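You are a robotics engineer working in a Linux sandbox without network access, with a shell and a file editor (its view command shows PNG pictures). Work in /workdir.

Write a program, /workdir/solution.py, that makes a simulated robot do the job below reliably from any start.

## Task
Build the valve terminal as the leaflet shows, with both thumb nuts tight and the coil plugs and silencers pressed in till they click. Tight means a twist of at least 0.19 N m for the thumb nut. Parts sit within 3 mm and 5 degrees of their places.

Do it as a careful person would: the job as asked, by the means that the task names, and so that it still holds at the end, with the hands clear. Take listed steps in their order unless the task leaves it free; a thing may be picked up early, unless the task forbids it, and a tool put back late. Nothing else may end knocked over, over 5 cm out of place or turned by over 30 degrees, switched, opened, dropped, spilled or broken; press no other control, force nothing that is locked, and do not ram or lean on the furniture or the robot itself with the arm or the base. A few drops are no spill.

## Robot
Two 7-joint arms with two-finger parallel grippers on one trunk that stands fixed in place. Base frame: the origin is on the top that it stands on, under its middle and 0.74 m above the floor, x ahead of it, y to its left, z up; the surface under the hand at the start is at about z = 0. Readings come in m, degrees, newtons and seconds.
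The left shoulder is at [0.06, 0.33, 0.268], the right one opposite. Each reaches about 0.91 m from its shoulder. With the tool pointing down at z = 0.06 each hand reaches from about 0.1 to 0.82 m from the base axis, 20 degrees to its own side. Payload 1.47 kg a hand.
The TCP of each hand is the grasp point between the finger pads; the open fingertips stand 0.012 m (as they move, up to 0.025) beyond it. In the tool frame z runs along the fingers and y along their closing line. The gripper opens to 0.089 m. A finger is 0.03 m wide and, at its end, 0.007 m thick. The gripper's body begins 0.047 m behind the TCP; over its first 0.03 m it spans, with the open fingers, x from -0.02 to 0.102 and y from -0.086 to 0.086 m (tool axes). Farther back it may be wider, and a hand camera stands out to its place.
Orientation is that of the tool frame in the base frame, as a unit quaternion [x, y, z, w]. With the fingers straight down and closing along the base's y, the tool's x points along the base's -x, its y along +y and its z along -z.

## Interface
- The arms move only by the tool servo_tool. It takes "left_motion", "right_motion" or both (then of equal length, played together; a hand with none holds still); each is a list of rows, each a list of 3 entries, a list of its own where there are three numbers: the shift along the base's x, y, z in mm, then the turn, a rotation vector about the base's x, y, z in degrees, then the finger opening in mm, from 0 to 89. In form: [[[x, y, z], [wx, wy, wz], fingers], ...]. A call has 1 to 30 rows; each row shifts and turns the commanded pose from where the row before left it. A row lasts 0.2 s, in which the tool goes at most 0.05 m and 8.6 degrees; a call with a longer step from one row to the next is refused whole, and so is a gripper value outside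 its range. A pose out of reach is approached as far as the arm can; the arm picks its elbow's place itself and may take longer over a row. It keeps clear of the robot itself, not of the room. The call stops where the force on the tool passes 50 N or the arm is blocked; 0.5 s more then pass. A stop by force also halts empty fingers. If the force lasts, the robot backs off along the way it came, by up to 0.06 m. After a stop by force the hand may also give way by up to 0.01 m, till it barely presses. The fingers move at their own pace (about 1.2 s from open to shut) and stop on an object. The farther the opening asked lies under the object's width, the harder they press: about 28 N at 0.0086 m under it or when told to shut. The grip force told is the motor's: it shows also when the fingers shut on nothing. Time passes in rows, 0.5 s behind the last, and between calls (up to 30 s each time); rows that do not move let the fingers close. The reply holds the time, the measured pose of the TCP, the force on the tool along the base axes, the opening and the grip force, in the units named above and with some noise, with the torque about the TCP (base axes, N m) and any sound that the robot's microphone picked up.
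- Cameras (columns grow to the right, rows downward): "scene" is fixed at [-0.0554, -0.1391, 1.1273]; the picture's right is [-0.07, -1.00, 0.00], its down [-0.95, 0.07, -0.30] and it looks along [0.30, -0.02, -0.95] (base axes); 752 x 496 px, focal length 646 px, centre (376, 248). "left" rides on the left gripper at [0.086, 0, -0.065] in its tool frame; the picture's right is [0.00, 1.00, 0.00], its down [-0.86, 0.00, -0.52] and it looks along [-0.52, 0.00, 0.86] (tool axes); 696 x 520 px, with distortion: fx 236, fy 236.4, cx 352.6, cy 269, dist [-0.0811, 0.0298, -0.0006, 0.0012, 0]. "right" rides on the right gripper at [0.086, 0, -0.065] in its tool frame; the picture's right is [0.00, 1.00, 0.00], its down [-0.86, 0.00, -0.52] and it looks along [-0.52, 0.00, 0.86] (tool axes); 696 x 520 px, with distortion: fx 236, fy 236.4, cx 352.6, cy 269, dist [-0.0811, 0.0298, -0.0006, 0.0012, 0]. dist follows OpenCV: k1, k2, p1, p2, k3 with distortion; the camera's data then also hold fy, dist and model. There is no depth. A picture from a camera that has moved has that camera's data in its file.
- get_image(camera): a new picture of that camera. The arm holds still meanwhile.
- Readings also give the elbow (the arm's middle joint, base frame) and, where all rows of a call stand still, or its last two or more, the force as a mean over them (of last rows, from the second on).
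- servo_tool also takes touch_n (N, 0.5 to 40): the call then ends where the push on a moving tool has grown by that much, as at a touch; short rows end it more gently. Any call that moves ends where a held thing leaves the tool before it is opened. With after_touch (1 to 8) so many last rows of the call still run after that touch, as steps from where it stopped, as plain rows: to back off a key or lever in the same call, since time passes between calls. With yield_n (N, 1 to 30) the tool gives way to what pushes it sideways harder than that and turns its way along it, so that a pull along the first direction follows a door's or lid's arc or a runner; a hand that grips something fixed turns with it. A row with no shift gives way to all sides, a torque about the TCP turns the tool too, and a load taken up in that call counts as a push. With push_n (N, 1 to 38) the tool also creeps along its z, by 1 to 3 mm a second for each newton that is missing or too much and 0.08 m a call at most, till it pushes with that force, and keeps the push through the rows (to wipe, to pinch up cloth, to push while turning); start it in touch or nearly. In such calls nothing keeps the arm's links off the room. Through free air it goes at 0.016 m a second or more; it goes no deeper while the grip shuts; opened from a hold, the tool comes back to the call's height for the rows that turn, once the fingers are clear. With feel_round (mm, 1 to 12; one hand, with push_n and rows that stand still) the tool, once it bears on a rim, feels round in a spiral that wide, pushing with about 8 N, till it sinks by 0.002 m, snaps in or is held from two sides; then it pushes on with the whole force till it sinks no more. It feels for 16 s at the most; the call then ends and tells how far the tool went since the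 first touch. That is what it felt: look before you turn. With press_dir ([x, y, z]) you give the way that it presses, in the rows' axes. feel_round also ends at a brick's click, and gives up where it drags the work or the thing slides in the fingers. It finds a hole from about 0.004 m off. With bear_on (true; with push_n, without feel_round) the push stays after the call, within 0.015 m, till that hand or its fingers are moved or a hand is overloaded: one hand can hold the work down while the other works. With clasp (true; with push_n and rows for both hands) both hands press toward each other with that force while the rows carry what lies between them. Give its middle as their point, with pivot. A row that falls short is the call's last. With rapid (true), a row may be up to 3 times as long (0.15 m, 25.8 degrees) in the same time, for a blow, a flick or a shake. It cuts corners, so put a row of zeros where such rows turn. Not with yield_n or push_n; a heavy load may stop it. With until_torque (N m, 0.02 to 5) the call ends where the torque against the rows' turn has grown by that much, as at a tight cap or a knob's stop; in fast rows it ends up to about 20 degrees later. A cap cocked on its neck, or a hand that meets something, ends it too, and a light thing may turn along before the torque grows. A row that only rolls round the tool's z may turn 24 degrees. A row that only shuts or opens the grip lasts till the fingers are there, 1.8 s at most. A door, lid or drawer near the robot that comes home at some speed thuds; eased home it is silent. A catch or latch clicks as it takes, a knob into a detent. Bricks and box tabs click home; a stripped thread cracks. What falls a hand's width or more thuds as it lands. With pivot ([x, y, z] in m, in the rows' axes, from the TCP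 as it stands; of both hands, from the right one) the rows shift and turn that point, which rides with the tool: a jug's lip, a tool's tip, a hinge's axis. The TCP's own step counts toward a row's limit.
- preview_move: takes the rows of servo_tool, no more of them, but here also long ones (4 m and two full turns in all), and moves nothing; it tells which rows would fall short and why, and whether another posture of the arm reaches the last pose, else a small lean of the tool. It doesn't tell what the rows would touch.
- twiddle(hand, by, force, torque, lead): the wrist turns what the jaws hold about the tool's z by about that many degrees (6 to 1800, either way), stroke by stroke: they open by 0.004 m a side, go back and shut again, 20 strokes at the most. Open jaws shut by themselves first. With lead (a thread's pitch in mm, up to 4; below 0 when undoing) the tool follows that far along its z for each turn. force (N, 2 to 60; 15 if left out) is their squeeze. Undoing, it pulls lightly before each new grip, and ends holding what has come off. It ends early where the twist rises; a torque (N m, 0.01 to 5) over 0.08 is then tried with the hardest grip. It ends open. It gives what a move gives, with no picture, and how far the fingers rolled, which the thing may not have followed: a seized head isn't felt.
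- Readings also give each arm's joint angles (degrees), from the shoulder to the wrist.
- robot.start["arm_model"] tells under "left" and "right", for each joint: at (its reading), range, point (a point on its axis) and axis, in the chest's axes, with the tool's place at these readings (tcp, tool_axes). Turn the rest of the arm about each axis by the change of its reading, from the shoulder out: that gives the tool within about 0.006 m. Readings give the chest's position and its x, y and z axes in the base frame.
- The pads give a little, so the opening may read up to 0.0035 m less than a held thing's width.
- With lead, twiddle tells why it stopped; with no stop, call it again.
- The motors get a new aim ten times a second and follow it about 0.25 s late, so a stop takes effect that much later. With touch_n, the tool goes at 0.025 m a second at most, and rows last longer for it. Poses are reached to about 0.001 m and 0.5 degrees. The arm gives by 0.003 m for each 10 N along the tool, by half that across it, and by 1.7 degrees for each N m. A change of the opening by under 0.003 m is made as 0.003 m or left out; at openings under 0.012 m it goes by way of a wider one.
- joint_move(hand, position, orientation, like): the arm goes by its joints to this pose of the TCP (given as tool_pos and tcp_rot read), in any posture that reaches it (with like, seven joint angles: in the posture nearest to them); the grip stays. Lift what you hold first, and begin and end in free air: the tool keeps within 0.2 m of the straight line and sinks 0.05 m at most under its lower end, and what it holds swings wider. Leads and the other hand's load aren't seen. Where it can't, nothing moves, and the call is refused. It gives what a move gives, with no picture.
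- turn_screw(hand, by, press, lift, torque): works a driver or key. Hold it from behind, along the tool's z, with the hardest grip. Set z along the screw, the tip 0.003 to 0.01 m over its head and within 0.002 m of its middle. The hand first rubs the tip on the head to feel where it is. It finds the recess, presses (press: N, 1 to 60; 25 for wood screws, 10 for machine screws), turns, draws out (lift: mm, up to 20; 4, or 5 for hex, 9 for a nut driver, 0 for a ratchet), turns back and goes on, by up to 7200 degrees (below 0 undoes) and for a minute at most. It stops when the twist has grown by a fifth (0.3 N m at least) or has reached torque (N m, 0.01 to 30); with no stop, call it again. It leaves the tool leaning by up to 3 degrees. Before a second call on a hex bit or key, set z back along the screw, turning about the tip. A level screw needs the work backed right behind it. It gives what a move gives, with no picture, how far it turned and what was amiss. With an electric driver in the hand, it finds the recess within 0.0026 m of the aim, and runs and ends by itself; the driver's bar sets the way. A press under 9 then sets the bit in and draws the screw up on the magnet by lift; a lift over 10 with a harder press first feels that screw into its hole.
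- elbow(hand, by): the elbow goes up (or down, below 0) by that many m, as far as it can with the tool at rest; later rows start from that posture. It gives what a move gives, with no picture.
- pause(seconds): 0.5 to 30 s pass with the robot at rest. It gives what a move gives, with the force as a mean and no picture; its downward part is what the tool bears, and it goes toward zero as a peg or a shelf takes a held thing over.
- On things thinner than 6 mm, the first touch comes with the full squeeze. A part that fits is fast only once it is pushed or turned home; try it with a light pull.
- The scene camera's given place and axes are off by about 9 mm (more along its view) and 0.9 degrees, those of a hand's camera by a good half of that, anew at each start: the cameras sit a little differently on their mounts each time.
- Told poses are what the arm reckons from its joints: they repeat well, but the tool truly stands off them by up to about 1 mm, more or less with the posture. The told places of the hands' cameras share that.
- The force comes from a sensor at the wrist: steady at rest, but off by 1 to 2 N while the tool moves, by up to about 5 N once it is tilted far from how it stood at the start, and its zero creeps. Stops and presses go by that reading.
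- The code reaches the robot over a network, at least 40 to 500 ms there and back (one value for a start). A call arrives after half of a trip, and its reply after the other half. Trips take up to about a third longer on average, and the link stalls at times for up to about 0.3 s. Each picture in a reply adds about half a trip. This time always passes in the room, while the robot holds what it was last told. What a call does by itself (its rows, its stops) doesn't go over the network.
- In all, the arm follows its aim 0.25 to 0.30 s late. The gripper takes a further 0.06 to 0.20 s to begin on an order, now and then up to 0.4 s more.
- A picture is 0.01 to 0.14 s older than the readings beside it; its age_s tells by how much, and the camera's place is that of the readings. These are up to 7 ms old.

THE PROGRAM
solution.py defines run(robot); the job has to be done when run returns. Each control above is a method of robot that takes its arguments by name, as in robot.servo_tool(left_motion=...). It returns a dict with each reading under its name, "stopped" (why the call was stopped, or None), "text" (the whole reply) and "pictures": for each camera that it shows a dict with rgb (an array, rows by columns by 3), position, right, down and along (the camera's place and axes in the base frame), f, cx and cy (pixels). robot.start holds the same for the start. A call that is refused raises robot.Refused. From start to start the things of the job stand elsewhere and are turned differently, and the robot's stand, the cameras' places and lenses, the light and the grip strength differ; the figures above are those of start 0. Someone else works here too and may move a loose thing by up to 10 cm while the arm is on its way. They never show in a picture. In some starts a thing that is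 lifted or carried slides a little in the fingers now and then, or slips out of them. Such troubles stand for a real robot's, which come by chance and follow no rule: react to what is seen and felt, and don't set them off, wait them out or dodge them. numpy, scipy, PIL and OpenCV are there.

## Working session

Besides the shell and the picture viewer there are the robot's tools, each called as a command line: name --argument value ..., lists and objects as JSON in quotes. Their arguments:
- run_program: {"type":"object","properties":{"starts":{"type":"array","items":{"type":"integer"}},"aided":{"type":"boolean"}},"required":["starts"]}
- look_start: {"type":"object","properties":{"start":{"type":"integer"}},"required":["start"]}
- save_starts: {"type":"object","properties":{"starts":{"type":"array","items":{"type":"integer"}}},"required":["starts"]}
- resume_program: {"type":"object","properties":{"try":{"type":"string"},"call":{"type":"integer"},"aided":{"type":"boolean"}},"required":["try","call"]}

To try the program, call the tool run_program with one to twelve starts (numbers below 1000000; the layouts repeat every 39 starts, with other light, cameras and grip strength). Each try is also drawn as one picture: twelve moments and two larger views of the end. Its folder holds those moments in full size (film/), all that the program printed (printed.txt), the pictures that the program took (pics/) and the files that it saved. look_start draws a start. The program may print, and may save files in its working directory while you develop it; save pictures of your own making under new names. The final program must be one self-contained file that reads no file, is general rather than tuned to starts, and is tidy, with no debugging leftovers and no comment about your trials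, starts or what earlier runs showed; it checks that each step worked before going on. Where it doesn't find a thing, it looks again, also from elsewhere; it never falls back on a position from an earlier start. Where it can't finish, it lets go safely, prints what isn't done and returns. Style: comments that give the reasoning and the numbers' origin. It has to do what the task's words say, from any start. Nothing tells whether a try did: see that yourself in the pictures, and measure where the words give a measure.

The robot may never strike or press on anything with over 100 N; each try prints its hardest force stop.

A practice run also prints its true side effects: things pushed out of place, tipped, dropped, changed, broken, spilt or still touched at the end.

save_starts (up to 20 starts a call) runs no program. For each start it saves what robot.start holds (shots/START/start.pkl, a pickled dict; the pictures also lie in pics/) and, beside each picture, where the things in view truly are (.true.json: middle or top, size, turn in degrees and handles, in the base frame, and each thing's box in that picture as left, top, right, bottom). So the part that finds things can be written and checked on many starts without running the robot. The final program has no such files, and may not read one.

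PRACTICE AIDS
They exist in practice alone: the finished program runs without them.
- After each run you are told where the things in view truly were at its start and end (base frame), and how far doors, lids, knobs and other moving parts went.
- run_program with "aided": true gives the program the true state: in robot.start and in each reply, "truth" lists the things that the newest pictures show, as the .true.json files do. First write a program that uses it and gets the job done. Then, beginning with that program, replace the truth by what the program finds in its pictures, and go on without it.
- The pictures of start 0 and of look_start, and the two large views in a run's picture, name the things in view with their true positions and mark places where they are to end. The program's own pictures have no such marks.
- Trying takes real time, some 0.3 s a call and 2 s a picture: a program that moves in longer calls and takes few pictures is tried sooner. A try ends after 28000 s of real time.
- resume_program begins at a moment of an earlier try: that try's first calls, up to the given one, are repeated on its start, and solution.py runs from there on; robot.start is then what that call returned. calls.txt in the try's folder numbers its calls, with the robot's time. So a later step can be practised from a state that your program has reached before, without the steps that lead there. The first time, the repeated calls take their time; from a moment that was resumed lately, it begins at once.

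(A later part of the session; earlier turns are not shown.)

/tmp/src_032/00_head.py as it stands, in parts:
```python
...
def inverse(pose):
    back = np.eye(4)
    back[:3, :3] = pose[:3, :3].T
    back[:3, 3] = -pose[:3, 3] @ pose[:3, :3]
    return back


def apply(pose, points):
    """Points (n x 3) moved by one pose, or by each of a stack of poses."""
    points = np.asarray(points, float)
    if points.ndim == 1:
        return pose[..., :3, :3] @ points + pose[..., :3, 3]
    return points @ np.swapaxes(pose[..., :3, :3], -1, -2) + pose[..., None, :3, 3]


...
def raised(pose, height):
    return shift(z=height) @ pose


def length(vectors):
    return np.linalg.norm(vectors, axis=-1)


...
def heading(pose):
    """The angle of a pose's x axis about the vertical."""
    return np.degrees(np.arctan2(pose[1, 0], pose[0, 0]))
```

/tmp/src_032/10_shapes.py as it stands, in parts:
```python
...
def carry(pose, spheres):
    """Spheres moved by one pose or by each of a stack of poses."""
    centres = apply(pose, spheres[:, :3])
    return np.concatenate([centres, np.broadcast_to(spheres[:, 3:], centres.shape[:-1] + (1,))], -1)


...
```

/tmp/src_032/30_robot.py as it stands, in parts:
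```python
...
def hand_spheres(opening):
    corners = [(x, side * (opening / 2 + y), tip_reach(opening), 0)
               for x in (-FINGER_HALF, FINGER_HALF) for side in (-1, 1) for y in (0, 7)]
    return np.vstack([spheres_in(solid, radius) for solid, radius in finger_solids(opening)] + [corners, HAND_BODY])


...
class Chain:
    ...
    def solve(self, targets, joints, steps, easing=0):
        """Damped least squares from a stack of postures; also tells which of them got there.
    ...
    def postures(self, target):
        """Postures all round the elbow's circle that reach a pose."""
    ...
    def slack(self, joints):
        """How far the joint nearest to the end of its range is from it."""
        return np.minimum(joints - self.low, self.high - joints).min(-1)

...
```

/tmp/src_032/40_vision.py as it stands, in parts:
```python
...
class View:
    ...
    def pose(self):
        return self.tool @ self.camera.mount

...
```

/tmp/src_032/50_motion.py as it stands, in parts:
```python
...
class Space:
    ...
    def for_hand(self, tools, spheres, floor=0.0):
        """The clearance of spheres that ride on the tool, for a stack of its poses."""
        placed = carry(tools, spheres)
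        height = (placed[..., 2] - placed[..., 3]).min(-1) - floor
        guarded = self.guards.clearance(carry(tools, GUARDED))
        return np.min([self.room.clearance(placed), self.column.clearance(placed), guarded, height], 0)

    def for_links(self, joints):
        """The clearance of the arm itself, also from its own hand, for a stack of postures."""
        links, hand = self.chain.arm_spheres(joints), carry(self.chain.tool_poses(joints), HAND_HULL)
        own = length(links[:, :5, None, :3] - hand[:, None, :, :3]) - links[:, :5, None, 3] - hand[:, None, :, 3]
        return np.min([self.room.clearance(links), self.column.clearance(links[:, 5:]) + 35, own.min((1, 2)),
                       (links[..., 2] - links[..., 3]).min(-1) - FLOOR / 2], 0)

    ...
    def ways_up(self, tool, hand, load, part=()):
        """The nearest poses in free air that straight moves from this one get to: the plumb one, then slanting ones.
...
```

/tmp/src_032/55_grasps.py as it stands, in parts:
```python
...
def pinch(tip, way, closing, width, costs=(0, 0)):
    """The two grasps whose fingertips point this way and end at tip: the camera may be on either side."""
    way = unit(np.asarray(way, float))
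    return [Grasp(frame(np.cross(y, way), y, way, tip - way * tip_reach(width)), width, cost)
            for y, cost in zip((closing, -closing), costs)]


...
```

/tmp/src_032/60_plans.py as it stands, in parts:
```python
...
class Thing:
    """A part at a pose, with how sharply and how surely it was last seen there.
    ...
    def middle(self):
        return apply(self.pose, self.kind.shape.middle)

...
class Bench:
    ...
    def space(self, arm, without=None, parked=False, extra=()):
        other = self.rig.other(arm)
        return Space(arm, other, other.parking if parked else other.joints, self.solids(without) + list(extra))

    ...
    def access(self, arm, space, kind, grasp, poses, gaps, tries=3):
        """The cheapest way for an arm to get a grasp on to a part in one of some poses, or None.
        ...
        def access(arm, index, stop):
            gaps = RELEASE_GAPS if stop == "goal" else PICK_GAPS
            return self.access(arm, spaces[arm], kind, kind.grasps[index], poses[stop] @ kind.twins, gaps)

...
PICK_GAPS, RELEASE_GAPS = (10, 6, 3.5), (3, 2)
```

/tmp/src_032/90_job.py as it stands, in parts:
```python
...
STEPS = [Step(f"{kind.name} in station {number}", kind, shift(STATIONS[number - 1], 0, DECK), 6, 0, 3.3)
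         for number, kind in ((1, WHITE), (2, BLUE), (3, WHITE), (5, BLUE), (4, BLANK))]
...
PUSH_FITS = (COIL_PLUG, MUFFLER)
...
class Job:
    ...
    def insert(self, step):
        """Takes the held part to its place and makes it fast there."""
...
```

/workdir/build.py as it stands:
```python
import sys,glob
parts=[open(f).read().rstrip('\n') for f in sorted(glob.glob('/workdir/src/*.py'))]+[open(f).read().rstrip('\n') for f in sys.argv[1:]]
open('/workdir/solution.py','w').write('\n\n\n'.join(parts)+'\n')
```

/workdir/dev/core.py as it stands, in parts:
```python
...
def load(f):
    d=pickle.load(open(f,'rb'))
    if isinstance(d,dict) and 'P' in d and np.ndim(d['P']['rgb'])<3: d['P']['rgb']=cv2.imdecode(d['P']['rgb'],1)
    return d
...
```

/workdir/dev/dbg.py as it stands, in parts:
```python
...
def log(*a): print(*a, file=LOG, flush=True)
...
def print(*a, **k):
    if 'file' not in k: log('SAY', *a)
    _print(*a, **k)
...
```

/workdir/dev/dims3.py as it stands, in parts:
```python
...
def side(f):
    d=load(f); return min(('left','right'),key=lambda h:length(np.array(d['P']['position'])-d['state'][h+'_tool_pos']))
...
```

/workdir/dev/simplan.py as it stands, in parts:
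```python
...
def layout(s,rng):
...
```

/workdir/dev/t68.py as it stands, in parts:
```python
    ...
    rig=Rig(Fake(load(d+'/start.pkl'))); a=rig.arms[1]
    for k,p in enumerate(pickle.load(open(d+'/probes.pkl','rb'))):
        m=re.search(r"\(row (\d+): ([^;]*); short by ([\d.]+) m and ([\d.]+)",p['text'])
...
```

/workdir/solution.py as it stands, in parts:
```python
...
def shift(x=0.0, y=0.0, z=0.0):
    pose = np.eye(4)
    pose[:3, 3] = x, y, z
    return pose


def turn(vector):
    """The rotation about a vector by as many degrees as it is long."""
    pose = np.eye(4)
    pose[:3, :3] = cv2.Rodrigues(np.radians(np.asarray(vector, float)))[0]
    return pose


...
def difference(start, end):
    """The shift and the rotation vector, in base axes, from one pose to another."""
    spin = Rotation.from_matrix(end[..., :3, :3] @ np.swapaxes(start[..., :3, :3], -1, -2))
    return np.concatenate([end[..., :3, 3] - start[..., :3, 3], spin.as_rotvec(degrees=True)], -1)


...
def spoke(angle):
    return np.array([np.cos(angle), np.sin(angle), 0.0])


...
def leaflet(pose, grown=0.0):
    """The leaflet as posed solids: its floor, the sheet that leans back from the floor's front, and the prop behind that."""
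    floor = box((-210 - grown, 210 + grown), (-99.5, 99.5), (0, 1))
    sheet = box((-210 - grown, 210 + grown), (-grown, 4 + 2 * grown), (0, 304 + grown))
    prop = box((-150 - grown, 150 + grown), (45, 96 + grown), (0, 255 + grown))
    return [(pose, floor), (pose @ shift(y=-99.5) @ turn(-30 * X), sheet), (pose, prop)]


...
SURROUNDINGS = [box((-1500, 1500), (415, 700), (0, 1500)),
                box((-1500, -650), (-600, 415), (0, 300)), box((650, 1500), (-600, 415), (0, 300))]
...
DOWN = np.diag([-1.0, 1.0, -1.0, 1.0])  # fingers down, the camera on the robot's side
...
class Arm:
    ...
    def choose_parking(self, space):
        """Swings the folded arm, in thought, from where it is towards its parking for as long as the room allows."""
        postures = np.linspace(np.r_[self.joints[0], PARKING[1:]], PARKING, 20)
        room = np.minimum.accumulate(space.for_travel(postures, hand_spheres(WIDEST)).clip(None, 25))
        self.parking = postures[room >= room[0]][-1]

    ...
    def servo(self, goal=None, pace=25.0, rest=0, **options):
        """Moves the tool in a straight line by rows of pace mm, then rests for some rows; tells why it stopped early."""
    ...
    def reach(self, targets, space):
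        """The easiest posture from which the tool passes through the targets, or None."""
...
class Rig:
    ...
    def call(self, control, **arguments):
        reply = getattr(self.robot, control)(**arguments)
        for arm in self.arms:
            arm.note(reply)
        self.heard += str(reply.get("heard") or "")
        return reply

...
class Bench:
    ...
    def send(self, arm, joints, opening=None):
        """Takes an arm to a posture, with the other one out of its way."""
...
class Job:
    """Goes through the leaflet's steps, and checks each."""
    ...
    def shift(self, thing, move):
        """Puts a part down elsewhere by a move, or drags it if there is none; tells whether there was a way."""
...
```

View /workdir/runs/032_start27/film.png

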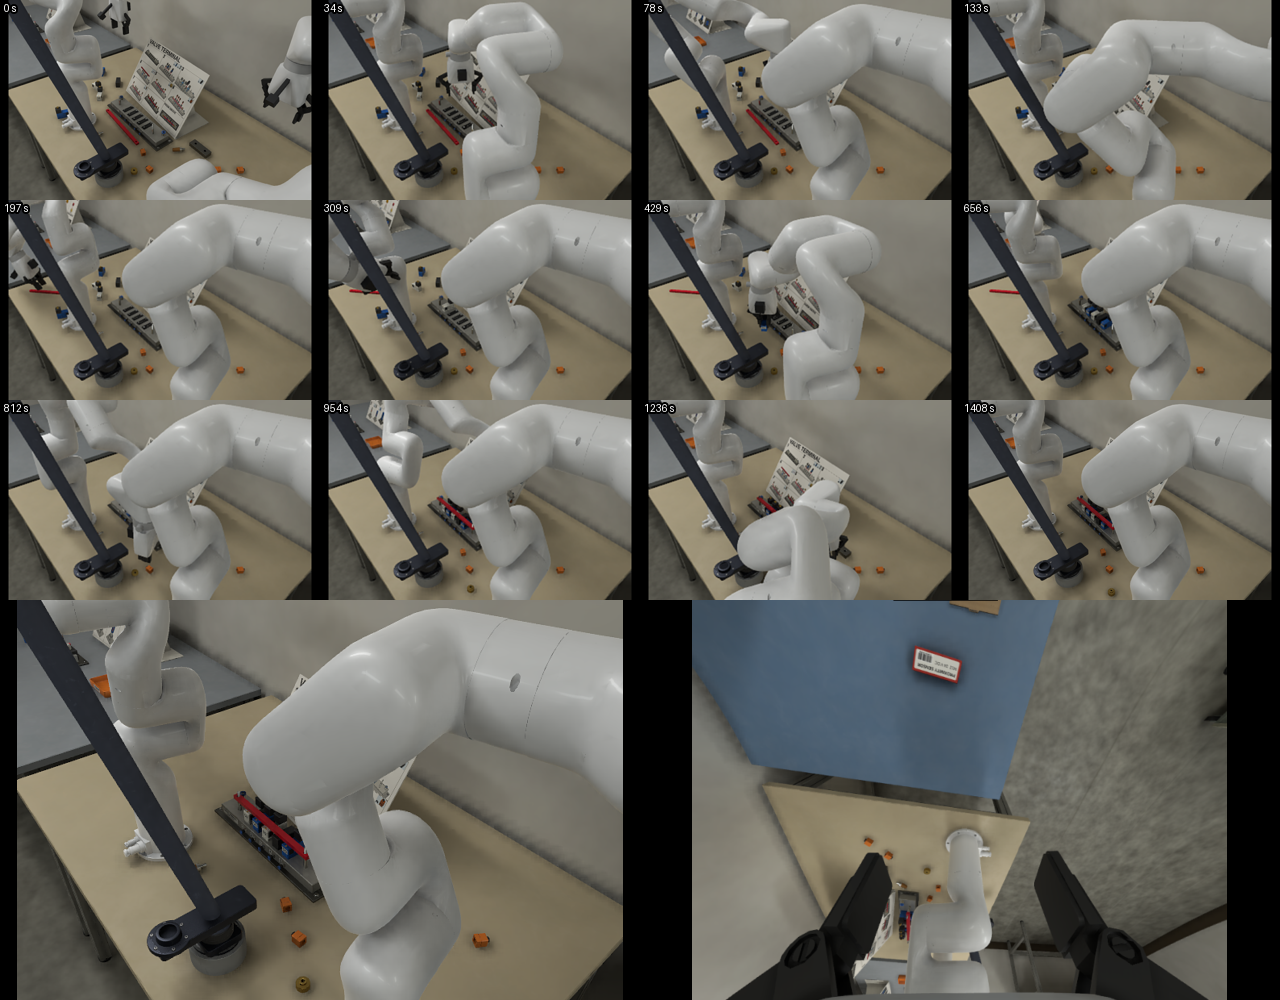

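save_starts --starts '[20,21,22,23,24,25,26,27,28]'

```text
shots/20: start.pkl, pics/000_scene.true.json, pics/000_right.true.json, pics/000_left.true.json
shots/21: start.pkl, pics/000_scene.true.json, pics/000_right.true.json, pics/000_left.true.json
shots/22: start.pkl, pics/000_scene.true.json, pics/000_right.true.json, pics/000_left.true.json
shots/23: start.pkl, pics/000_scene.true.json, pics/000_right.true.json, pics/000_left.true.json
shots/24: start.pkl, pics/000_scene.true.json, pics/000_right.true.json, pics/000_left.true.json
shots/25: start.pkl, pics/000_scene.true.json, pics/000_right.true.json, pics/000_left.true.json
shots/26: start.pkl, pics/000_scene.true.json, pics/000_right.true.json, pics/000_left.true.json
shots/27: start.pkl, pics/000_scene.true.json, pics/000_right.true.json, pics/000_left.true.json
shots/28: start.pkl, pics/000_scene.true.json, pics/000_right.true.json, pics/000_left.true.json
```

```bash
cd /workdir && cat src/65_manifold.py | sed -n 1,85p | grep -n -iE "leaflet|SURROUND|SKYLINE" ; sed -n '/^SURROUNDINGS/,/^def /p' src/20_parts.py; grep -n "def leaflet" -A12 src/*.py | cut -c1-200; grep -n "leaflet\|LEAFLET" src/70_lookout.py | cut -c1-200
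```

```text
SURROUNDINGS = [box((-1500, 1500), (415, 700), (0, 1500)),
                box((-1500, -650), (-600, 415), (0, 300)), box((650, 1500), (-600, 415), (0, 300))]
# The leaflet stands about 260 behind the manifold, turned by up to 15 degrees; till it is found, this is kept free.
LEAFLET_ZONE = [(shift(y=100) @ turn(-20 * X), box((-370, 370), (0, 40), (0, 285))),
                (np.eye(4), box((-370, 370), (200, 415), (0, 268)))]
src/20_parts.py:48:def leaflet(pose, grown=0.0):
src/20_parts.py-49-    """The leaflet as posed solids: its floor, the sheet that leans back from the floor's front, and the prop behind that."""
src/20_parts.py-50-    floor = box((-210 - grown, 210 + grown), (-99.5, 99.5), (0, 1))
src/20_parts.py-51-    sheet = box((-210 - grown, 210 + grown), (-grown, 4 + 2 * grown), (0, 304 + grown))
src/20_parts.py-52-    prop = box((-150 - grown, 150 + grown), (45, 96 + grown), (0, 255 + grown))
src/20_parts.py-53-    return [(pose, floor), (pose @ shift(y=-99.5) @ turn(-30 * X), sheet), (pose, prop)]
src/20_parts.py-54-
src/20_parts.py-55-
src/20_parts.py-56-# The work place round the manifold: the table's top, the wall behind it, and the side tables with what stands on them.
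src/20_parts.py-57-TABLE = box((-615, 615), (-380, 415), (-30, 0), "table")
src/20_parts.py-58-SURROUNDINGS = [box((-1500, 1500), (415, 700), (0, 1500)),
src/20_parts.py-59-                box((-1500, -650), (-600, 415), (0, 300)), box((650, 1500), (-600, 415), (0, 300))]
src/20_parts.py-60-# The leaflet stands about 260 behind the manifold, turned by up to 15 degrees; till it is found, this is kept free.
58:        bench.fixtures += [(bench.manifold @ pose, solid) for pose, solid in LEAFLET_ZONE]
75:        self.find_leaflet(views)
80:        """Looks for the manifold from well above the leaflet, over the middle of each arm's reach."""
90:    def find_leaflet(self, views):
91:        """Fits the leaflet to where paper hides the table, and keeps the arms off its true place from then on."""
100:            tents = [Obstacles(leaflet(pose)[1:]) for pose in bench.manifold @ planar(values)]
105:        self.sheets = leaflet(bench.manifold @ planar(best[None])[0], grown=8)
185:        # Parts are laid out within reach, and seldom behind the leaflet or at the table's rim.
```

```bash
cd /workdir && sed -n 40,125p src/70_lookout.py; export OMP_NUM_THREADS=1; python - <<'EOF'
import sys; sys.path.insert(0,'dev')
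from core import *
import re
for s in range(29):
    r=sorted(glob.glob(f'runs/*_start{s}/cal.pkl'))+sorted(glob.glob(f'runs/*_start{s+39}/cal.pkl'))
    M=load(r[-1])[0] if r else load(f'shots/{s}/M.pkl')
    L=[t for g in glob.glob(f'shots/{s}/pics/*.true.json') for t in json.load(open(g))['things'] if t['name']=='leaflet']
    print(s,M[:2,3].round(),round(heading(M)),L and (apply(inverse(M),1000*np.array(L[0]['centre']))[:2].round(),L[0]['yaw']),end=' | ' if s%2==0 else '\n')
EOF
```

```text
        return None

    # ------------------------------------------------ the fixed scene

    def sight(self, view):
        """Measures the manifold in a picture and adjusts it, and the cameras, to all measures so far."""
        if sighting := sight_manifold(view, self.bench.manifold):
            self.sightings.append(sighting)
            self.bench.manifold = calibrate([arm.camera for arm in self.rig.arms], self.sightings)

    def begin(self):
        """Finds the manifold, has each camera see it from all sides to learn where that camera sits, and reads these views."""
        bench, views = self.bench, [arm.view_of(self.rig.robot.start) for arm in self.rig.arms]
        for view in views:
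            self.sight(view)
        if bench.manifold is None:
            self.seek_manifold()
        bench.fixtures = [(bench.manifold, solid) for solid in SURROUNDINGS]
        bench.fixtures += [(bench.manifold @ pose, solid) for pose, solid in LEAFLET_ZONE]
        for arm in self.rig.arms:
            arm.choose_parking(bench.space(arm, parked=True))
        for arm in self.rig.arms[::-1]:
            options = [option for x in (-45, 45) for option in self.viewpoints(arm, apply(bench.manifold, (x, 0, 45)), 210, 100)]
            for _ in range(7):
                if sum(sighting.view.camera is arm.camera for sighting in self.sightings) > 3:
                    break
                taken = np.array([view.tool for view in views if view.camera is arm.camera])

                def sameness(option):
                    steps = difference(taken, np.broadcast_to(option.tool, taken.shape))
                    return option.cost - (0.1 * length(steps[:, :2]).clip(0, 150) + 0.6 * length(steps[:, 3:]).clip(0, 70)).min()

                if view := self.visit(options, sameness):
                    views.append(view)
                    self.sight(view)
        self.find_leaflet(views)
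        for view in views[2:]:
            self.observe(view)

    def seek_manifold(self):
        """Looks for the manifold from well above the leaflet, over the middle of each arm's reach."""
        for arm, y, yaw in itertools.product(self.rig.arms, (0, 150, -150), (0, 40, -40)):
            tool = shift(300, y, 400) @ turn(yaw * Z) @ DOWN
            posture = arm.reach([tool], self.bench.space(arm, parked=True))
            if view := posture and self.visit([Viewpoint(posture.cost, arm, posture.joints, tool)]):
                self.sight(view)
            if self.bench.manifold is not None:
                return
        raise Setback("the manifold is nowhere to be seen")

    def find_leaflet(self, views):
        """Fits the leaflet to where paper hides the table, and keeps the arms off its true place from then on."""
        bench, samples = self.bench, []
        for view in views:
            evidence = self.evidence(view, [])
            pixels = np.flatnonzero(evidence.colours == TABLE_TOP)[::17]
            gains = evidence.gain(evidence.coarse_tones.reshape(-1, 3)[pixels], LIGHT, TABLE_TOP)
            samples.append((view.eye, evidence.rays[pixels], gains))

        def paper(values):
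            tents = [Obstacles(leaflet(pose)[1:]) for pose in bench.manifold @ planar(values)]
            return np.array([sum(gains[tent.cast(eye, rays)[1] >= 0].sum() for eye, rays, gains in samples) for tent in tents])

        guesses = np.array(list(itertools.product(range(-150, 151, 60), range(215, 320, 25), range(-16, 17, 8))), float)
        best, _ = climb(paper, guesses, np.array([210, 100]), steps=(10, 6, 4, 3, 2, 1))
        self.sheets = leaflet(bench.manifold @ planar(best[None])[0], grown=8)
        bench.fixtures = [(bench.manifold, solid) for solid in SURROUNDINGS] + self.sheets

    # ------------------------------------------------ the parts

    def scene(self, things):
        """What a camera has before it besides its own hand, the table first: the fixed scene, the robot, and these things."""
        posed = [(self.bench.manifold, solid) for solid in [TABLE] + MANIFOLD.solids] + self.sheets
        return posed + self.bench.body + [solid for thing in things for solid in thing.solids]

    def evidence(self, view, things):
        return Evidence(view, self.scene(things) + view.hand(2.5))

    def cover(self, view, thing, grown):
        """All that may hide a part in a picture."""
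        return Obstacles(self.scene(other for other in self.bench.things if other is not thing) + view.hand(grown))

    def covered(self, camera, tool, opening=WIDEST):
        """Which cells of the grid a camera sees from this pose of its hand, near enough to be sure of a plug."""
        eye, cells = tool @ camera.mount, apply(self.bench.manifold, GRID.reshape(-1, 3))
        seen = camera.shows(camera.pixels(apply(inverse(eye), cells)), 15) & (length(cells - eye[:3, 3]) < 450)
0 [ 300. -230.] -90 [] | 1 [300.  70.] -90 (array([-33., 261.]), -84.0)
2 [300.  70.] -90 (array([-82., 259.]), -95.0) | 3 [300.  69.] -90 (array([  1., 266.]), -82.0)
4 [301.  70.] -90 (array([137., 240.]), -90.0) | 5 [ 300. -230.] -90 (array([ -7., 276.]), -83.0)
6 [250.  70.] -90 (array([ -7., 261.]), -100.0) | 7 [300. 120.] -90 (array([ 39., 271.]), -90.0)
8 [ 300. -130.] -90 (array([  7., 252.]), -87.0) | 9 [300.  70.] -90 (array([-27., 266.]), -93.0)
10 [300. 120.] -90 (array([ 25., 278.]), -92.0) | 11 [300.  69.] -90 (array([-32., 260.]), -93.0)
12 [300. 171.] -90 (array([-18., 257.]), -90.0) | 13 [300.  70.] -90 (array([ 28., 266.]), -86.0)
14 [301.  71.] -90 (array([ 56., 262.]), -93.0) | 15 [333. 191.] -135 (array([ -9., 230.]), -135.0)
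16 [250. -79.] -90 (array([-26., 278.]), -89.0) | 17 [300.  70.] -90 (array([-83., 266.]), -99.0)
18 [300. 170.] -90 (array([-84., 248.]), -75.0) | 19 [300.  70.] -90 (array([ 63., 252.]), -88.0)
20 [300.  71.] -90 (array([ -2., 240.]), -87.0) | 21 [300. 171.] -90 (array([ -2., 260.]), -89.0)
22 [300. -30.] -90 (array([-49., 275.]), -90.0) | 23 [300. -30.] -90 (array([ 82., 264.]), -81.0)
24 [ 300. -230.] -90 (array([  5., 250.]), -95.0) | 25 [300. 170.] -90 (array([  4., 212.]), -92.0)
26 [300.  70.] -90 (array([ -0., 234.]), -90.0) | 27 [250. 170.] -90 (array([-16., 170.]), -95.0)
28 [300. 120.] -90 (array([ 18., 281.]), -90.0) | 
```

```bash
cd /workdir && export OMP_NUM_THREADS=1 && cat > dev/t76.py <<'EOF'
from simplan import *
s=int(sys.argv[1]); rng=np.random.default_rng(0)
rig,b=layout(s,rng); b.things=[]
for n,step in enumerate(STEPS):
    kind=step.kind; goal=b.manifold@step.place; row=[]
    for a in rig.arms:
        sp=b.space(a,parked=True)
        for i,g in enumerate(kind.fitting):
            acc=b.access(a,sp,kind,g,goal@kind.twins,RELEASE_GAPS)
            full=b.access(a,sp,kind,g,goal@kind.twins,RELEASE_GAPS,tries=50)
            r=sp.for_hand(goal@kind.twins@g.tool,hand_spheres(g.width))
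            row.append('%s%d:%s/%s(%d)'%(a.side[0],i,acc and round(acc.cost),full and round(full.cost),(r>0.4).sum()))
    print(step.name,' '.join(row).replace('None','-'))
    t=Thing(kind,goal); t.fitted=True; b.things.append(t)
    if kind in PUSH_FITS:
        top=2*kind.shape.middle; row=[]
        for a in rig.arms:
            sp=b.space(a,t,parked=True)
            for g in pinch(top,-Z,X,0)+pinch(top,-Z,Y,0):
                acc=b.access(a,sp,kind,g,goal[None],(0,)); row.append('%s:%s'%(a.side[0],acc and round(acc.cost)))
        print('      press',' '.join(row).replace('None','-'))
EOF
python dev/t76.py 27 & python dev/t76.py 25 > /tmp/b.txt; wait; cat /tmp/b.txt
```

```text
white valve in station 1 l0:-/-(1) l1:-/-(1) r0:26/26(1) r1:-/-(1)
blue valve in station 2 l0:56/56(1) l1:57/57(1) r0:19/19(1) r1:26/26(1)
white valve in station 3 l0:47/47(1) l1:48/48(1) r0:17/17(1) r1:17/17(1)
blue valve in station 5 l0:13/13(1) l1:13/13(1) r0:2/2(1) r1:2/2(1)
blanking block in station 4 l0:36/36(2) l1:36/36(2) r0:17/17(2) r1:17/17(2)
clamp bar l0:35/35(1) l1:35/35(1) r0:17/17(1) r1:23/23(1)
left thumb nut l0:-/-(24) r0:-/-(3)
right thumb nut l0:4/4(24) r0:1/1(24)
coil plug in station 1 l0:8/8(2) l1:37/37(1) l2:29/29(4) r0:17/17(2) r1:-/-(1) r2:2/2(3)
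      press l:23 l:24 l:23 l:23 r:4 r:- r:4 r:22
coil plug in station 2 l0:6/6(2) l1:-/-(1) l2:23/23(4) r0:19/19(1) r1:-/-(0) r2:2/2(4)
      press l:18 l:19 l:19 l:18 r:2 r:6 r:2 r:13
coil plug in station 3 l0:6/6(2) l1:-/-(1) l2:16/16(4) r0:22/22(1) r1:-/-(0) r2:2/2(4)
      press l:14 l:14 l:14 l:14 r:2 r:2 r:2 r:7
coil plug in station 5 l0:6/6(2) l1:12/12(2) l2:7/7(4) r0:7/7(2) r1:12/12(2) r2:2/2(4)
      press l:6 l:6 l:6 l:5 r:2 r:2 r:2 r:7
left silencer l0:34/5(8) l1:24/1(6) r0:-/14(6) r1:-/-(5)
      press l:38 l:39 l:39 l:38 r:31 r:- r:26 r:-
right silencer l0:2/2(11) l1:2/2(8) r0:16/1(11) r1:27/6(8)
      press l:2 l:2 l:3 l:2 r:2 r:2 r:2 r:4
white valve in station 1 l0:28/28(1) l1:29/29(1) r0:2/2(1) r1:2/2(1)
blue valve in station 2 l0:37/37(1) l1:38/38(1) r0:17/17(1) r1:18/18(1)
white valve in station 3 l0:31/31(1) l1:32/32(1) r0:17/17(1) r1:17/17(1)
blue valve in station 5 l0:7/7(1) l1:7/7(1) r0:2/2(1) r1:2/2(1)
blanking block in station 4 l0:27/27(2) l1:27/27(2) r0:17/17(2) r1:17/17(2)
clamp bar l0:27/27(1) l1:26/26(1) r0:17/17(1) r1:21/21(1)
left thumb nut l0:32/32(24) r0:5/5(24)
right thumb nut l0:2/2(24) r0:2/2(24)
coil plug in station 1 l0:20/6(4) l1:23/23(1) l2:14/14(4) r0:7/7(3) r1:-/-(1) r2:2/2(4)
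      press l:12 l:14 l:12 l:12 r:2 r:2 r:2 r:7
coil plug in station 2 l0:6/6(3) l1:-/-(1) l2:12/12(4) r0:8/8(2) r1:-/-(0) r2:2/2(4)
      press l:10 l:11 l:10 l:10 r:2 r:2 r:2 r:7
coil plug in station 3 l0:6/6(3) l1:-/-(1) l2:9/9(4) r0:11/11(3) r1:-/-(0) r2:2/2(4)
      press l:7 l:7 l:7 l:7 r:2 r:2 r:2 r:6
coil plug in station 5 l0:6/6(3) l1:12/12(2) l2:2/2(4) r0:7/7(3) r1:13/13(2) r2:2/2(4)
      press l:1 l:2 l:2 l:1 r:2 r:2 r:2 r:3
left silencer l0:36/1(13) l1:13/1(8) r0:-/15(12) r1:-/-(7)
      press l:17 l:22 l:18 l:18 r:2 r:5 r:2 r:15
right silencer l0:2/2(12) l1:2/2(9) r0:8/1(12) r1:18/1(9)
      press l:2 l:2 l:2 l:1 r:1 r:2 r:1 r:2
```

```bash
cd /workdir && export OMP_NUM_THREADS=1 && sed -n 1,47p src/20_parts.py | grep -vE "^$" | cut -c1-200 | head -40; cat > dev/t75.py <<'EOF'
from simplan import *
rng=np.random.default_rng(0)
rig,b=layout(int(sys.argv[1]),rng); xy=eval(sys.argv[2])
t=min(b.things,key=lambda t:length(t.middle[:2]-xy)); kind=t.kind; print(kind.name,t.middle,heading(t.pose))
for a in rig.arms:
  sp=b.space(a,t,parked=True)
  for i,g in enumerate(kind.grasps):
    tools=t.pose@kind.twins@g.tool; r=sp.for_hand(tools,hand_spheres(g.width))
    if r.max()>0.4:
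        acc=b.access(a,sp,kind,g,t.pose@kind.twins,PICK_GAPS,tries=24)
        print(a.side,i,'w',g.width,r.max().round(1),(r>0.4).sum(),acc and (round(acc.cost),acc.joints.round(),acc.hover[:3,3].round()))
        for T in tools[r>0.4][:2]:
            rr=[sp.for_hand(np.array([raised(T,h) for h in (0,6,14,25)]),hand_spheres(g.width+2*gap),-np.inf).round(1) for gap in (3.5,)]
            hover=next(sp.ways_up(raised(T,25),hand_spheres(g.width+7),carry(inverse(g.tool),kind.spheres),t.solids),None)
            if hover is None: print('   no hover z',T[:3,2],'x',T[:3,0],rr); continue
            q=a.chain.postures(hover); 
            q2,ok=a.chain.solve(T,q,8) if len(q) else (q,0)
            print('   z',T[:3,2],'x',T[:3,0],rr,hover[:3,3].round(),len(q),len(q) and [(x.round().astype(int).tolist(),int(l),int(l2),int(s)) for x,l,l2,s in sorted(zip(q,sp.for_links(q),sp.for_links(q2),a.chain.slack(q2)),key=lambda v:-min(v[1:])-min(v[0][5],16))[:1]])
EOF
python dev/t75.py 25 "(159,315)"
```

```text
# ---------------------------------------------------------------- the kit, as measured in close pictures
# The manifold's frame: origin on the table under its middle, x from station 1 to 5, y to the back.
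DECK = 30.0
PINS = (-19.5, 19.5)  # two at each station, for the holes in the underside of a valve or the block
STATIONS = [-72.0, -36.0, 0.0, 36.0, 72.0]
STUDS = [(-121.8, -11.9), (121.8, -11.9)]
PORTS = [(-155.0, 18.0), (155.0, 18.0)]
SLEEVE_TOP, STUD_TOP, PORT_TOP = 59.0, 81.0, 46.4
GASKETS = Shape("gaskets", [box((x - 10.3, x + 10.3), (-26.3, 26.3), (DECK, DECK + 0.15), "black") for x in STATIONS], spacing=2.0)
MANIFOLD = Shape("manifold", [
    box((-188.2, 188.2), (-45, 45), (0, 5), "dark", 0.6),
    box((-170, 170), (-34, 34), (5, DECK), "light", 1.6),
    *GASKETS.solids,
    *[rod(x, y, 2.5, (DECK, DECK + 6)) for x in STATIONS for y in PINS],
    *[rod(x, y, 5.0, (DECK, SLEEVE_TOP)) for x, y in STUDS],
    *[rod(x, y, 3.0, (SLEEVE_TOP, STUD_TOP)) for x, y in STUDS],
    *[rod(x, y, 8.0, (DECK, PORT_TOP - 4)) for x, y in PORTS],
    *[rod(x, y, 8.0, (PORT_TOP - 4, PORT_TOP), "blue", 0.5) for x, y in PORTS],
    *[box((x - 1, x + 11), (-53, -33), (10, 24)) for x in STATIONS]], spacing=2.0)
# Each part's frame stands as the part does when fitted, with the origin under its middle.
COIL_Y, COIL_TOP, SPIGOT_TOP = 16.0, 52.0, 59.2
def valve(name, colour):
    return Shape(name, [
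        box((-10.9, 10.9), (-26.8, 26.8), (0, 30), colour, 0.8),
        box((-10.7, 10.7), (COIL_Y - 10.7, COIL_Y + 10.7), (30, COIL_TOP), "black", 1.5),
        box((-4.3, 4.3), (COIL_Y - 4.3, COIL_Y + 4.3), (COIL_TOP, SPIGOT_TOP), "brass", 1.0)])
WHITE_VALVE, BLUE_VALVE = valve("white valve", "light"), valve("blue valve", "blue")
BLOCK = Shape("blanking block", [box((-10.9, 10.9), (-26.8, 26.8), (0, 30), "black", 0.8)])
BAR = Shape("clamp bar", [box((-132.8, 132.8), (-6.9, 6.9), (0, 10), "red", 0.5),
                          *[rod(x, 0, 3.6, (10, 10.1), "red") for x, _ in STUDS]], spacing=1.5)
NUT = Shape("thumb nut", [rod(0, 0, 12.3, (5.2, 17), "brass", 0.5), rod(0, 0, 7, (0, 5.2), "brass"),
                          rod(0, 0, 3, (17, 17.1), "black"), rod(0, 0, 3, (-0.1, 0), "black")])
PLUG = Shape("coil plug", [box((-8.85, 8.85), (-8.85, 8.85), (0, 21.9), "orange", 0.6), rod(0, 0, 5.2, (21.9, 27), "black", 0.8)])
STEM = 13.7
SILENCER = Shape("silencer", [rod(0, 0, 2.9, (0, STEM), "light", 0.8), rod(0, 0, 8.4, (STEM, 20.4), "light", 0.3),
                              rod(0, 0, 7.7, (20.4, 35), "brown", 0.3), rod(0, 0, 7.2, (35, 49.5), "brown", 1.5)])
HOLDER = Shape("silencer holder", [box((-45, 45), (-16, 16), (0, 18), "dark", 0.5)], spacing=1.5)
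SKYLINE = box((-83, 83), (-27, 27), (0, 109))  # the room on the manifold that the valves with their plugs come to take
white valve [159.  315.   29.6] 174.0
```

```bash
cd /workdir && grep -B1 -E "^  #[0-9]+ [0-9]+s twidd" runs/032_start21/log.txt runs/032_start26/log.txt | cut -d: -f2- | sed 's/^runs[^ ]*-//' | sed -E 's/F \[[^]]*\] //; s/T \[[^]]*\] //' | cut -c1-300 | head -30; grep -h "s " runs/031_*/log.txt | grep -E "^-?[0-9]+ [0-9]+ [0-9]+ [0-9]+ [0-9.]+s" | awk '{print $5}' | sort -n | awk '{a[NR]=$1} END{print a[int(NR/2)], a[NR]}'
```

```text
 8} [289.1 290.  103.2] w 30.7 q [ 56  47  21  72 -17  64 -12] dR [0.  0.2 0.1]   
  #270 549s twidd r {'by': 1440.0, 'force': 15, 'lead': np.float64(1.0)} [287.9 292.5 100.2] w 37.6 q [ 77  47 -12  70  10  64 165] dR [ -0.    0.4 169.5]  {'fingers rolled': 1090.0, 'strokes': 7} 
--
 8} [289.4 290.8 101.2] w 37.6 q [ 77  47 -12  71  10  64 165] dR [ -0.    0.4 169.5]   
  #273 613s twidd r {'by': np.float64(1103.2549217164292), 'force': 15, 'lead': np.float64(1.0)} [288.2 292.5  99.5] w 38.0 q [ 77  46 -12  71  10  63 166] dR [  0.1  -0.4 168.6]  {'fingers rolled': 900.0, 'strokes': 6} 
--
 8} [287.4  49.  105.7] w 30.7 q [ 49  -9   2 150   1  39 140] dR [-0.6  0.2 -0.3]   
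  #330 782s twidd l {'by': 1440.0, 'force': 15, 'lead': np.float64(1.0)} [288.   48.9 101.9] w 37.6 q [  48   -8    3  149    2   39 -161] dR [-0.2  0.8 59.3]  {'fingers rolled': 1200.0, 'strokes': 7} 
--
 8} [287.   50.  101.9] w 37.6 q [  48   -8    3  149    2   39 -161] dR [-0.2  0.8 59.3]   
  #333 847s twidd l {'by': np.float64(927.263014202571), 'force': 15, 'lead': np.float64(1.0)} [288.1  48.4  97.4] w 37.3 q [  41   -7   10  149    3   39 -152] dR [ 0.7  0.8 68.8]  {'fingers rolled': 890.0, 'strokes': 6} 
--
 8} [287.4  49.3  98.3] w 37.3 q [ 48  -8   3 149   0  39 -39] dR [ 0.2  0.3 -0.2]   
  #344 887s twidd l {'by': 720, 'force': 15, 'lead': np.float64(1.0), 'torque': 0.26} [288.2  48.3  97.6] w 37.6 q [ 40  -8  11 149   2  38  -8] dR [-0.2  0.1 32.5] the twist at the wrist rose to the torque asked for {'fingers rolled': 172.0, 'strokes': 4} 
 8} [287.4  49.2  98.6] w 37.6 q [ 40  -8  11 150   2  38  -8] dR [-0.2  0.1 32.5]   
  #346 901s twidd l {'by': 720, 'force': 15, 'lead': np.float64(1.0), 'torque': 0.26} [287.8  48.8  98.5] w 37.6 q [ 40  -8  11 150   2  38 -12] dR [-0.3  0.  27.8] the twist at the wrist rose to the torque asked for {'fingers rolled': 1.0, 'strokes': 2} 
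--
 8} [288.3 291.1  98.9] w 38.0 q [ 56  48  21  71 -17  64 -12] dR [-0.   0.3  0.2]   
  #361 945s twidd r {'by': 720, 'force': 15, 'lead': np.float64(1.0), 'torque': 0.26} [287.8 292.6  98.5] w 37.3 q [68 46  2 72 -2 62 85] dR [   0.6    0.  -104. ] the twist at the wrist rose to the torque asked for {'fingers rolled': 156.0, 'strokes': 3} 
 8} [288.6 291.8  99.5] w 37.3 q [68 46  2 72 -2 62 85] dR [   0.6    0.  -104. ]   
  #363 959s twidd r {'by': 720, 'force': 15, 'lead': np.float64(1.0), 'torque': 0.26} [289.4 292.2  99.4] w 37.6 q [68 46  2 72 -2 62 87] dR [   0.5   -0.1 -106.6] the twist at the wrist rose to the torque asked for {'fingers rolled': 1.0, 'strokes': 2} 
--
 8} [289.   48.5  99.3] w 37.6 q [ 58   6   1 133   0  41 -31] dR [-0.2 -0.1  0. ]   
  #372 984s twidd r {'by': 720, 'force': 15, 'lead': np.float64(1.0), 'torque': 0.26} [288.3  48.6  99.1] w 37.6 q [ 57   6   2 133   0  41 -28] dR [ 0.1 -0.1 -3.6] the twist at the wrist rose to the torque asked for {'fingers rolled': 1.0, 'strokes': 2} 
--
 8} [287.8 191.7 104.2] w 30.4 q [ 65  27   2 102  -1  51 -23] dR [-0.2  0.1 -0.2]   
  #421 831s twidd r {'by': 1440.0, 'force': 15, 'lead': np.float64(1.0)} [288.6 192.5 101.8] w 37.8 q [ 90  30 -28 101  18  54 175] dR [  1.2   0.9 149.3]  {'fingers rolled': 1110.0, 'strokes': 7} 
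--
 8} [287.8 191.5 101.8] w 37.8 q [ 90  30 -28 101  18  54 175] dR [  1.2   0.9 149.3]   
  #424 896s twidd r {'by': np.float64(973.9924060579991), 'force': 15, 'lead': np.float64(1.0)} [288.1 192.7  99.7] w 37.8 q [ 90  30 -28 102  18  52 175] dR [  0.7   0.1 149.2]  {'fingers rolled': 900.0, 'strokes': 6} 
0.9s 2.4s
```

```bash
cd /workdir && cat > dev/x_probe2.py <<'EOF'
def run(robot):
    job = Job(robot); rig, b = job.rig, job.bench
    b.manifold = shift(250, 170, 0) @ turn([0, 0, -90])
    b.fixtures = [(b.manifold, s) for s in SURROUNDINGS] + leaflet(shift(420, 185, 0) @ turn(-95 * Z), 8)
    L, R = rig.arms
    for a in rig.arms: a.choose_parking(b.space(a, parked=True))
    rng = np.random.default_rng(int(np.asarray(robot.start['pictures']['scene']['rgb'], np.int64).sum()))
    out = []; t0 = time.time(); S = L.chain.shoulder * (1, 1, 0)
    T = shift(220, 120, 200) @ turn(60 * Z) @ DOWN
    b.send(R, R.reach([T], b.space(R, parked=True)).joints, 30)
    while time.time() - t0 < 170:
        bearing = rng.uniform(-100, 10); lean = rng.choice([0, 0, 0, 30, 45]); z = rng.choice([30, 60, 105, 140, 180])
        way = bearing + 180 + rng.uniform(-70, 70) if lean else rng.uniform(0, 360)
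        T = shift(*(S + 235 * spoke(np.radians(bearing)) + z * Z)) @ turn(way * Z) @ turn(-lean * Y) @ turn(rng.choice([0, 180, 90, 270]) * Z) @ DOWN
        d = difference(R.aim, T); step = -5.5 * spoke(np.radians(bearing))
        rows = [[d[:3].tolist(), d[3:].tolist(), 30]] + [[step.tolist(), [0, 0, 0], 30]] * 29
        r = robot.preview_move(right_motion=rows)
        out.append(dict(joints=R.joints, other=L.joints, T0=T, step=step, text=r['text']))
        log(round(bearing), lean, z, r['text'][:200].replace('\n', ' | '))
    pickle.dump(out, open('probes.pkl', 'wb'))
    side = int(rng.integers(3) > 0); arm = rig.arms[side]; sp = b.space(arm, parked=True)
    yaw = rng.uniform(0, 360)
    for k in range(12):
        goal = shift(238, 292, 112) @ turn((yaw + 30 * k) * Z) @ DOWN
        near = shift(*([30, 0, 30] if not side else [0, -90, 30])) @ goal
        if f := arm.reach([near], sp):
            try: b.send(arm, f.joints, 30)
            except Setback as e: log('setback', e); continue
            log('GO', arm.side, (yaw + 30 * k) % 360, arm.servo(raised(goal, 25), pace=6, touch_n=8), arm.servo(goal, pace=6, touch_n=8))
            if length((arm.tool - goal)[:3, 3]) < 4:
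                try: r = rig.call('twiddle', hand=arm.side, by=400, force=15); log('TW', r['text'][:600].replace('\n', ' | '))
                except robot.Refused as e: log('TW refused', e)
            break
    print('probes', len(out), 'see log')
EOF
python build.py dev/dbg.py dev/x_probe2.py; tail -32 solution.py | head -3 | cut -c1-100
```

```text
    b.manifold = shift(250, 170, 0) @ turn([0, 0, -90])
    b.fixtures = [(b.manifold, s) for s in SURROUNDINGS] + leaflet(shift(420, 185, 0) @ turn(-95 * Z
    L, R = rig.arms
```

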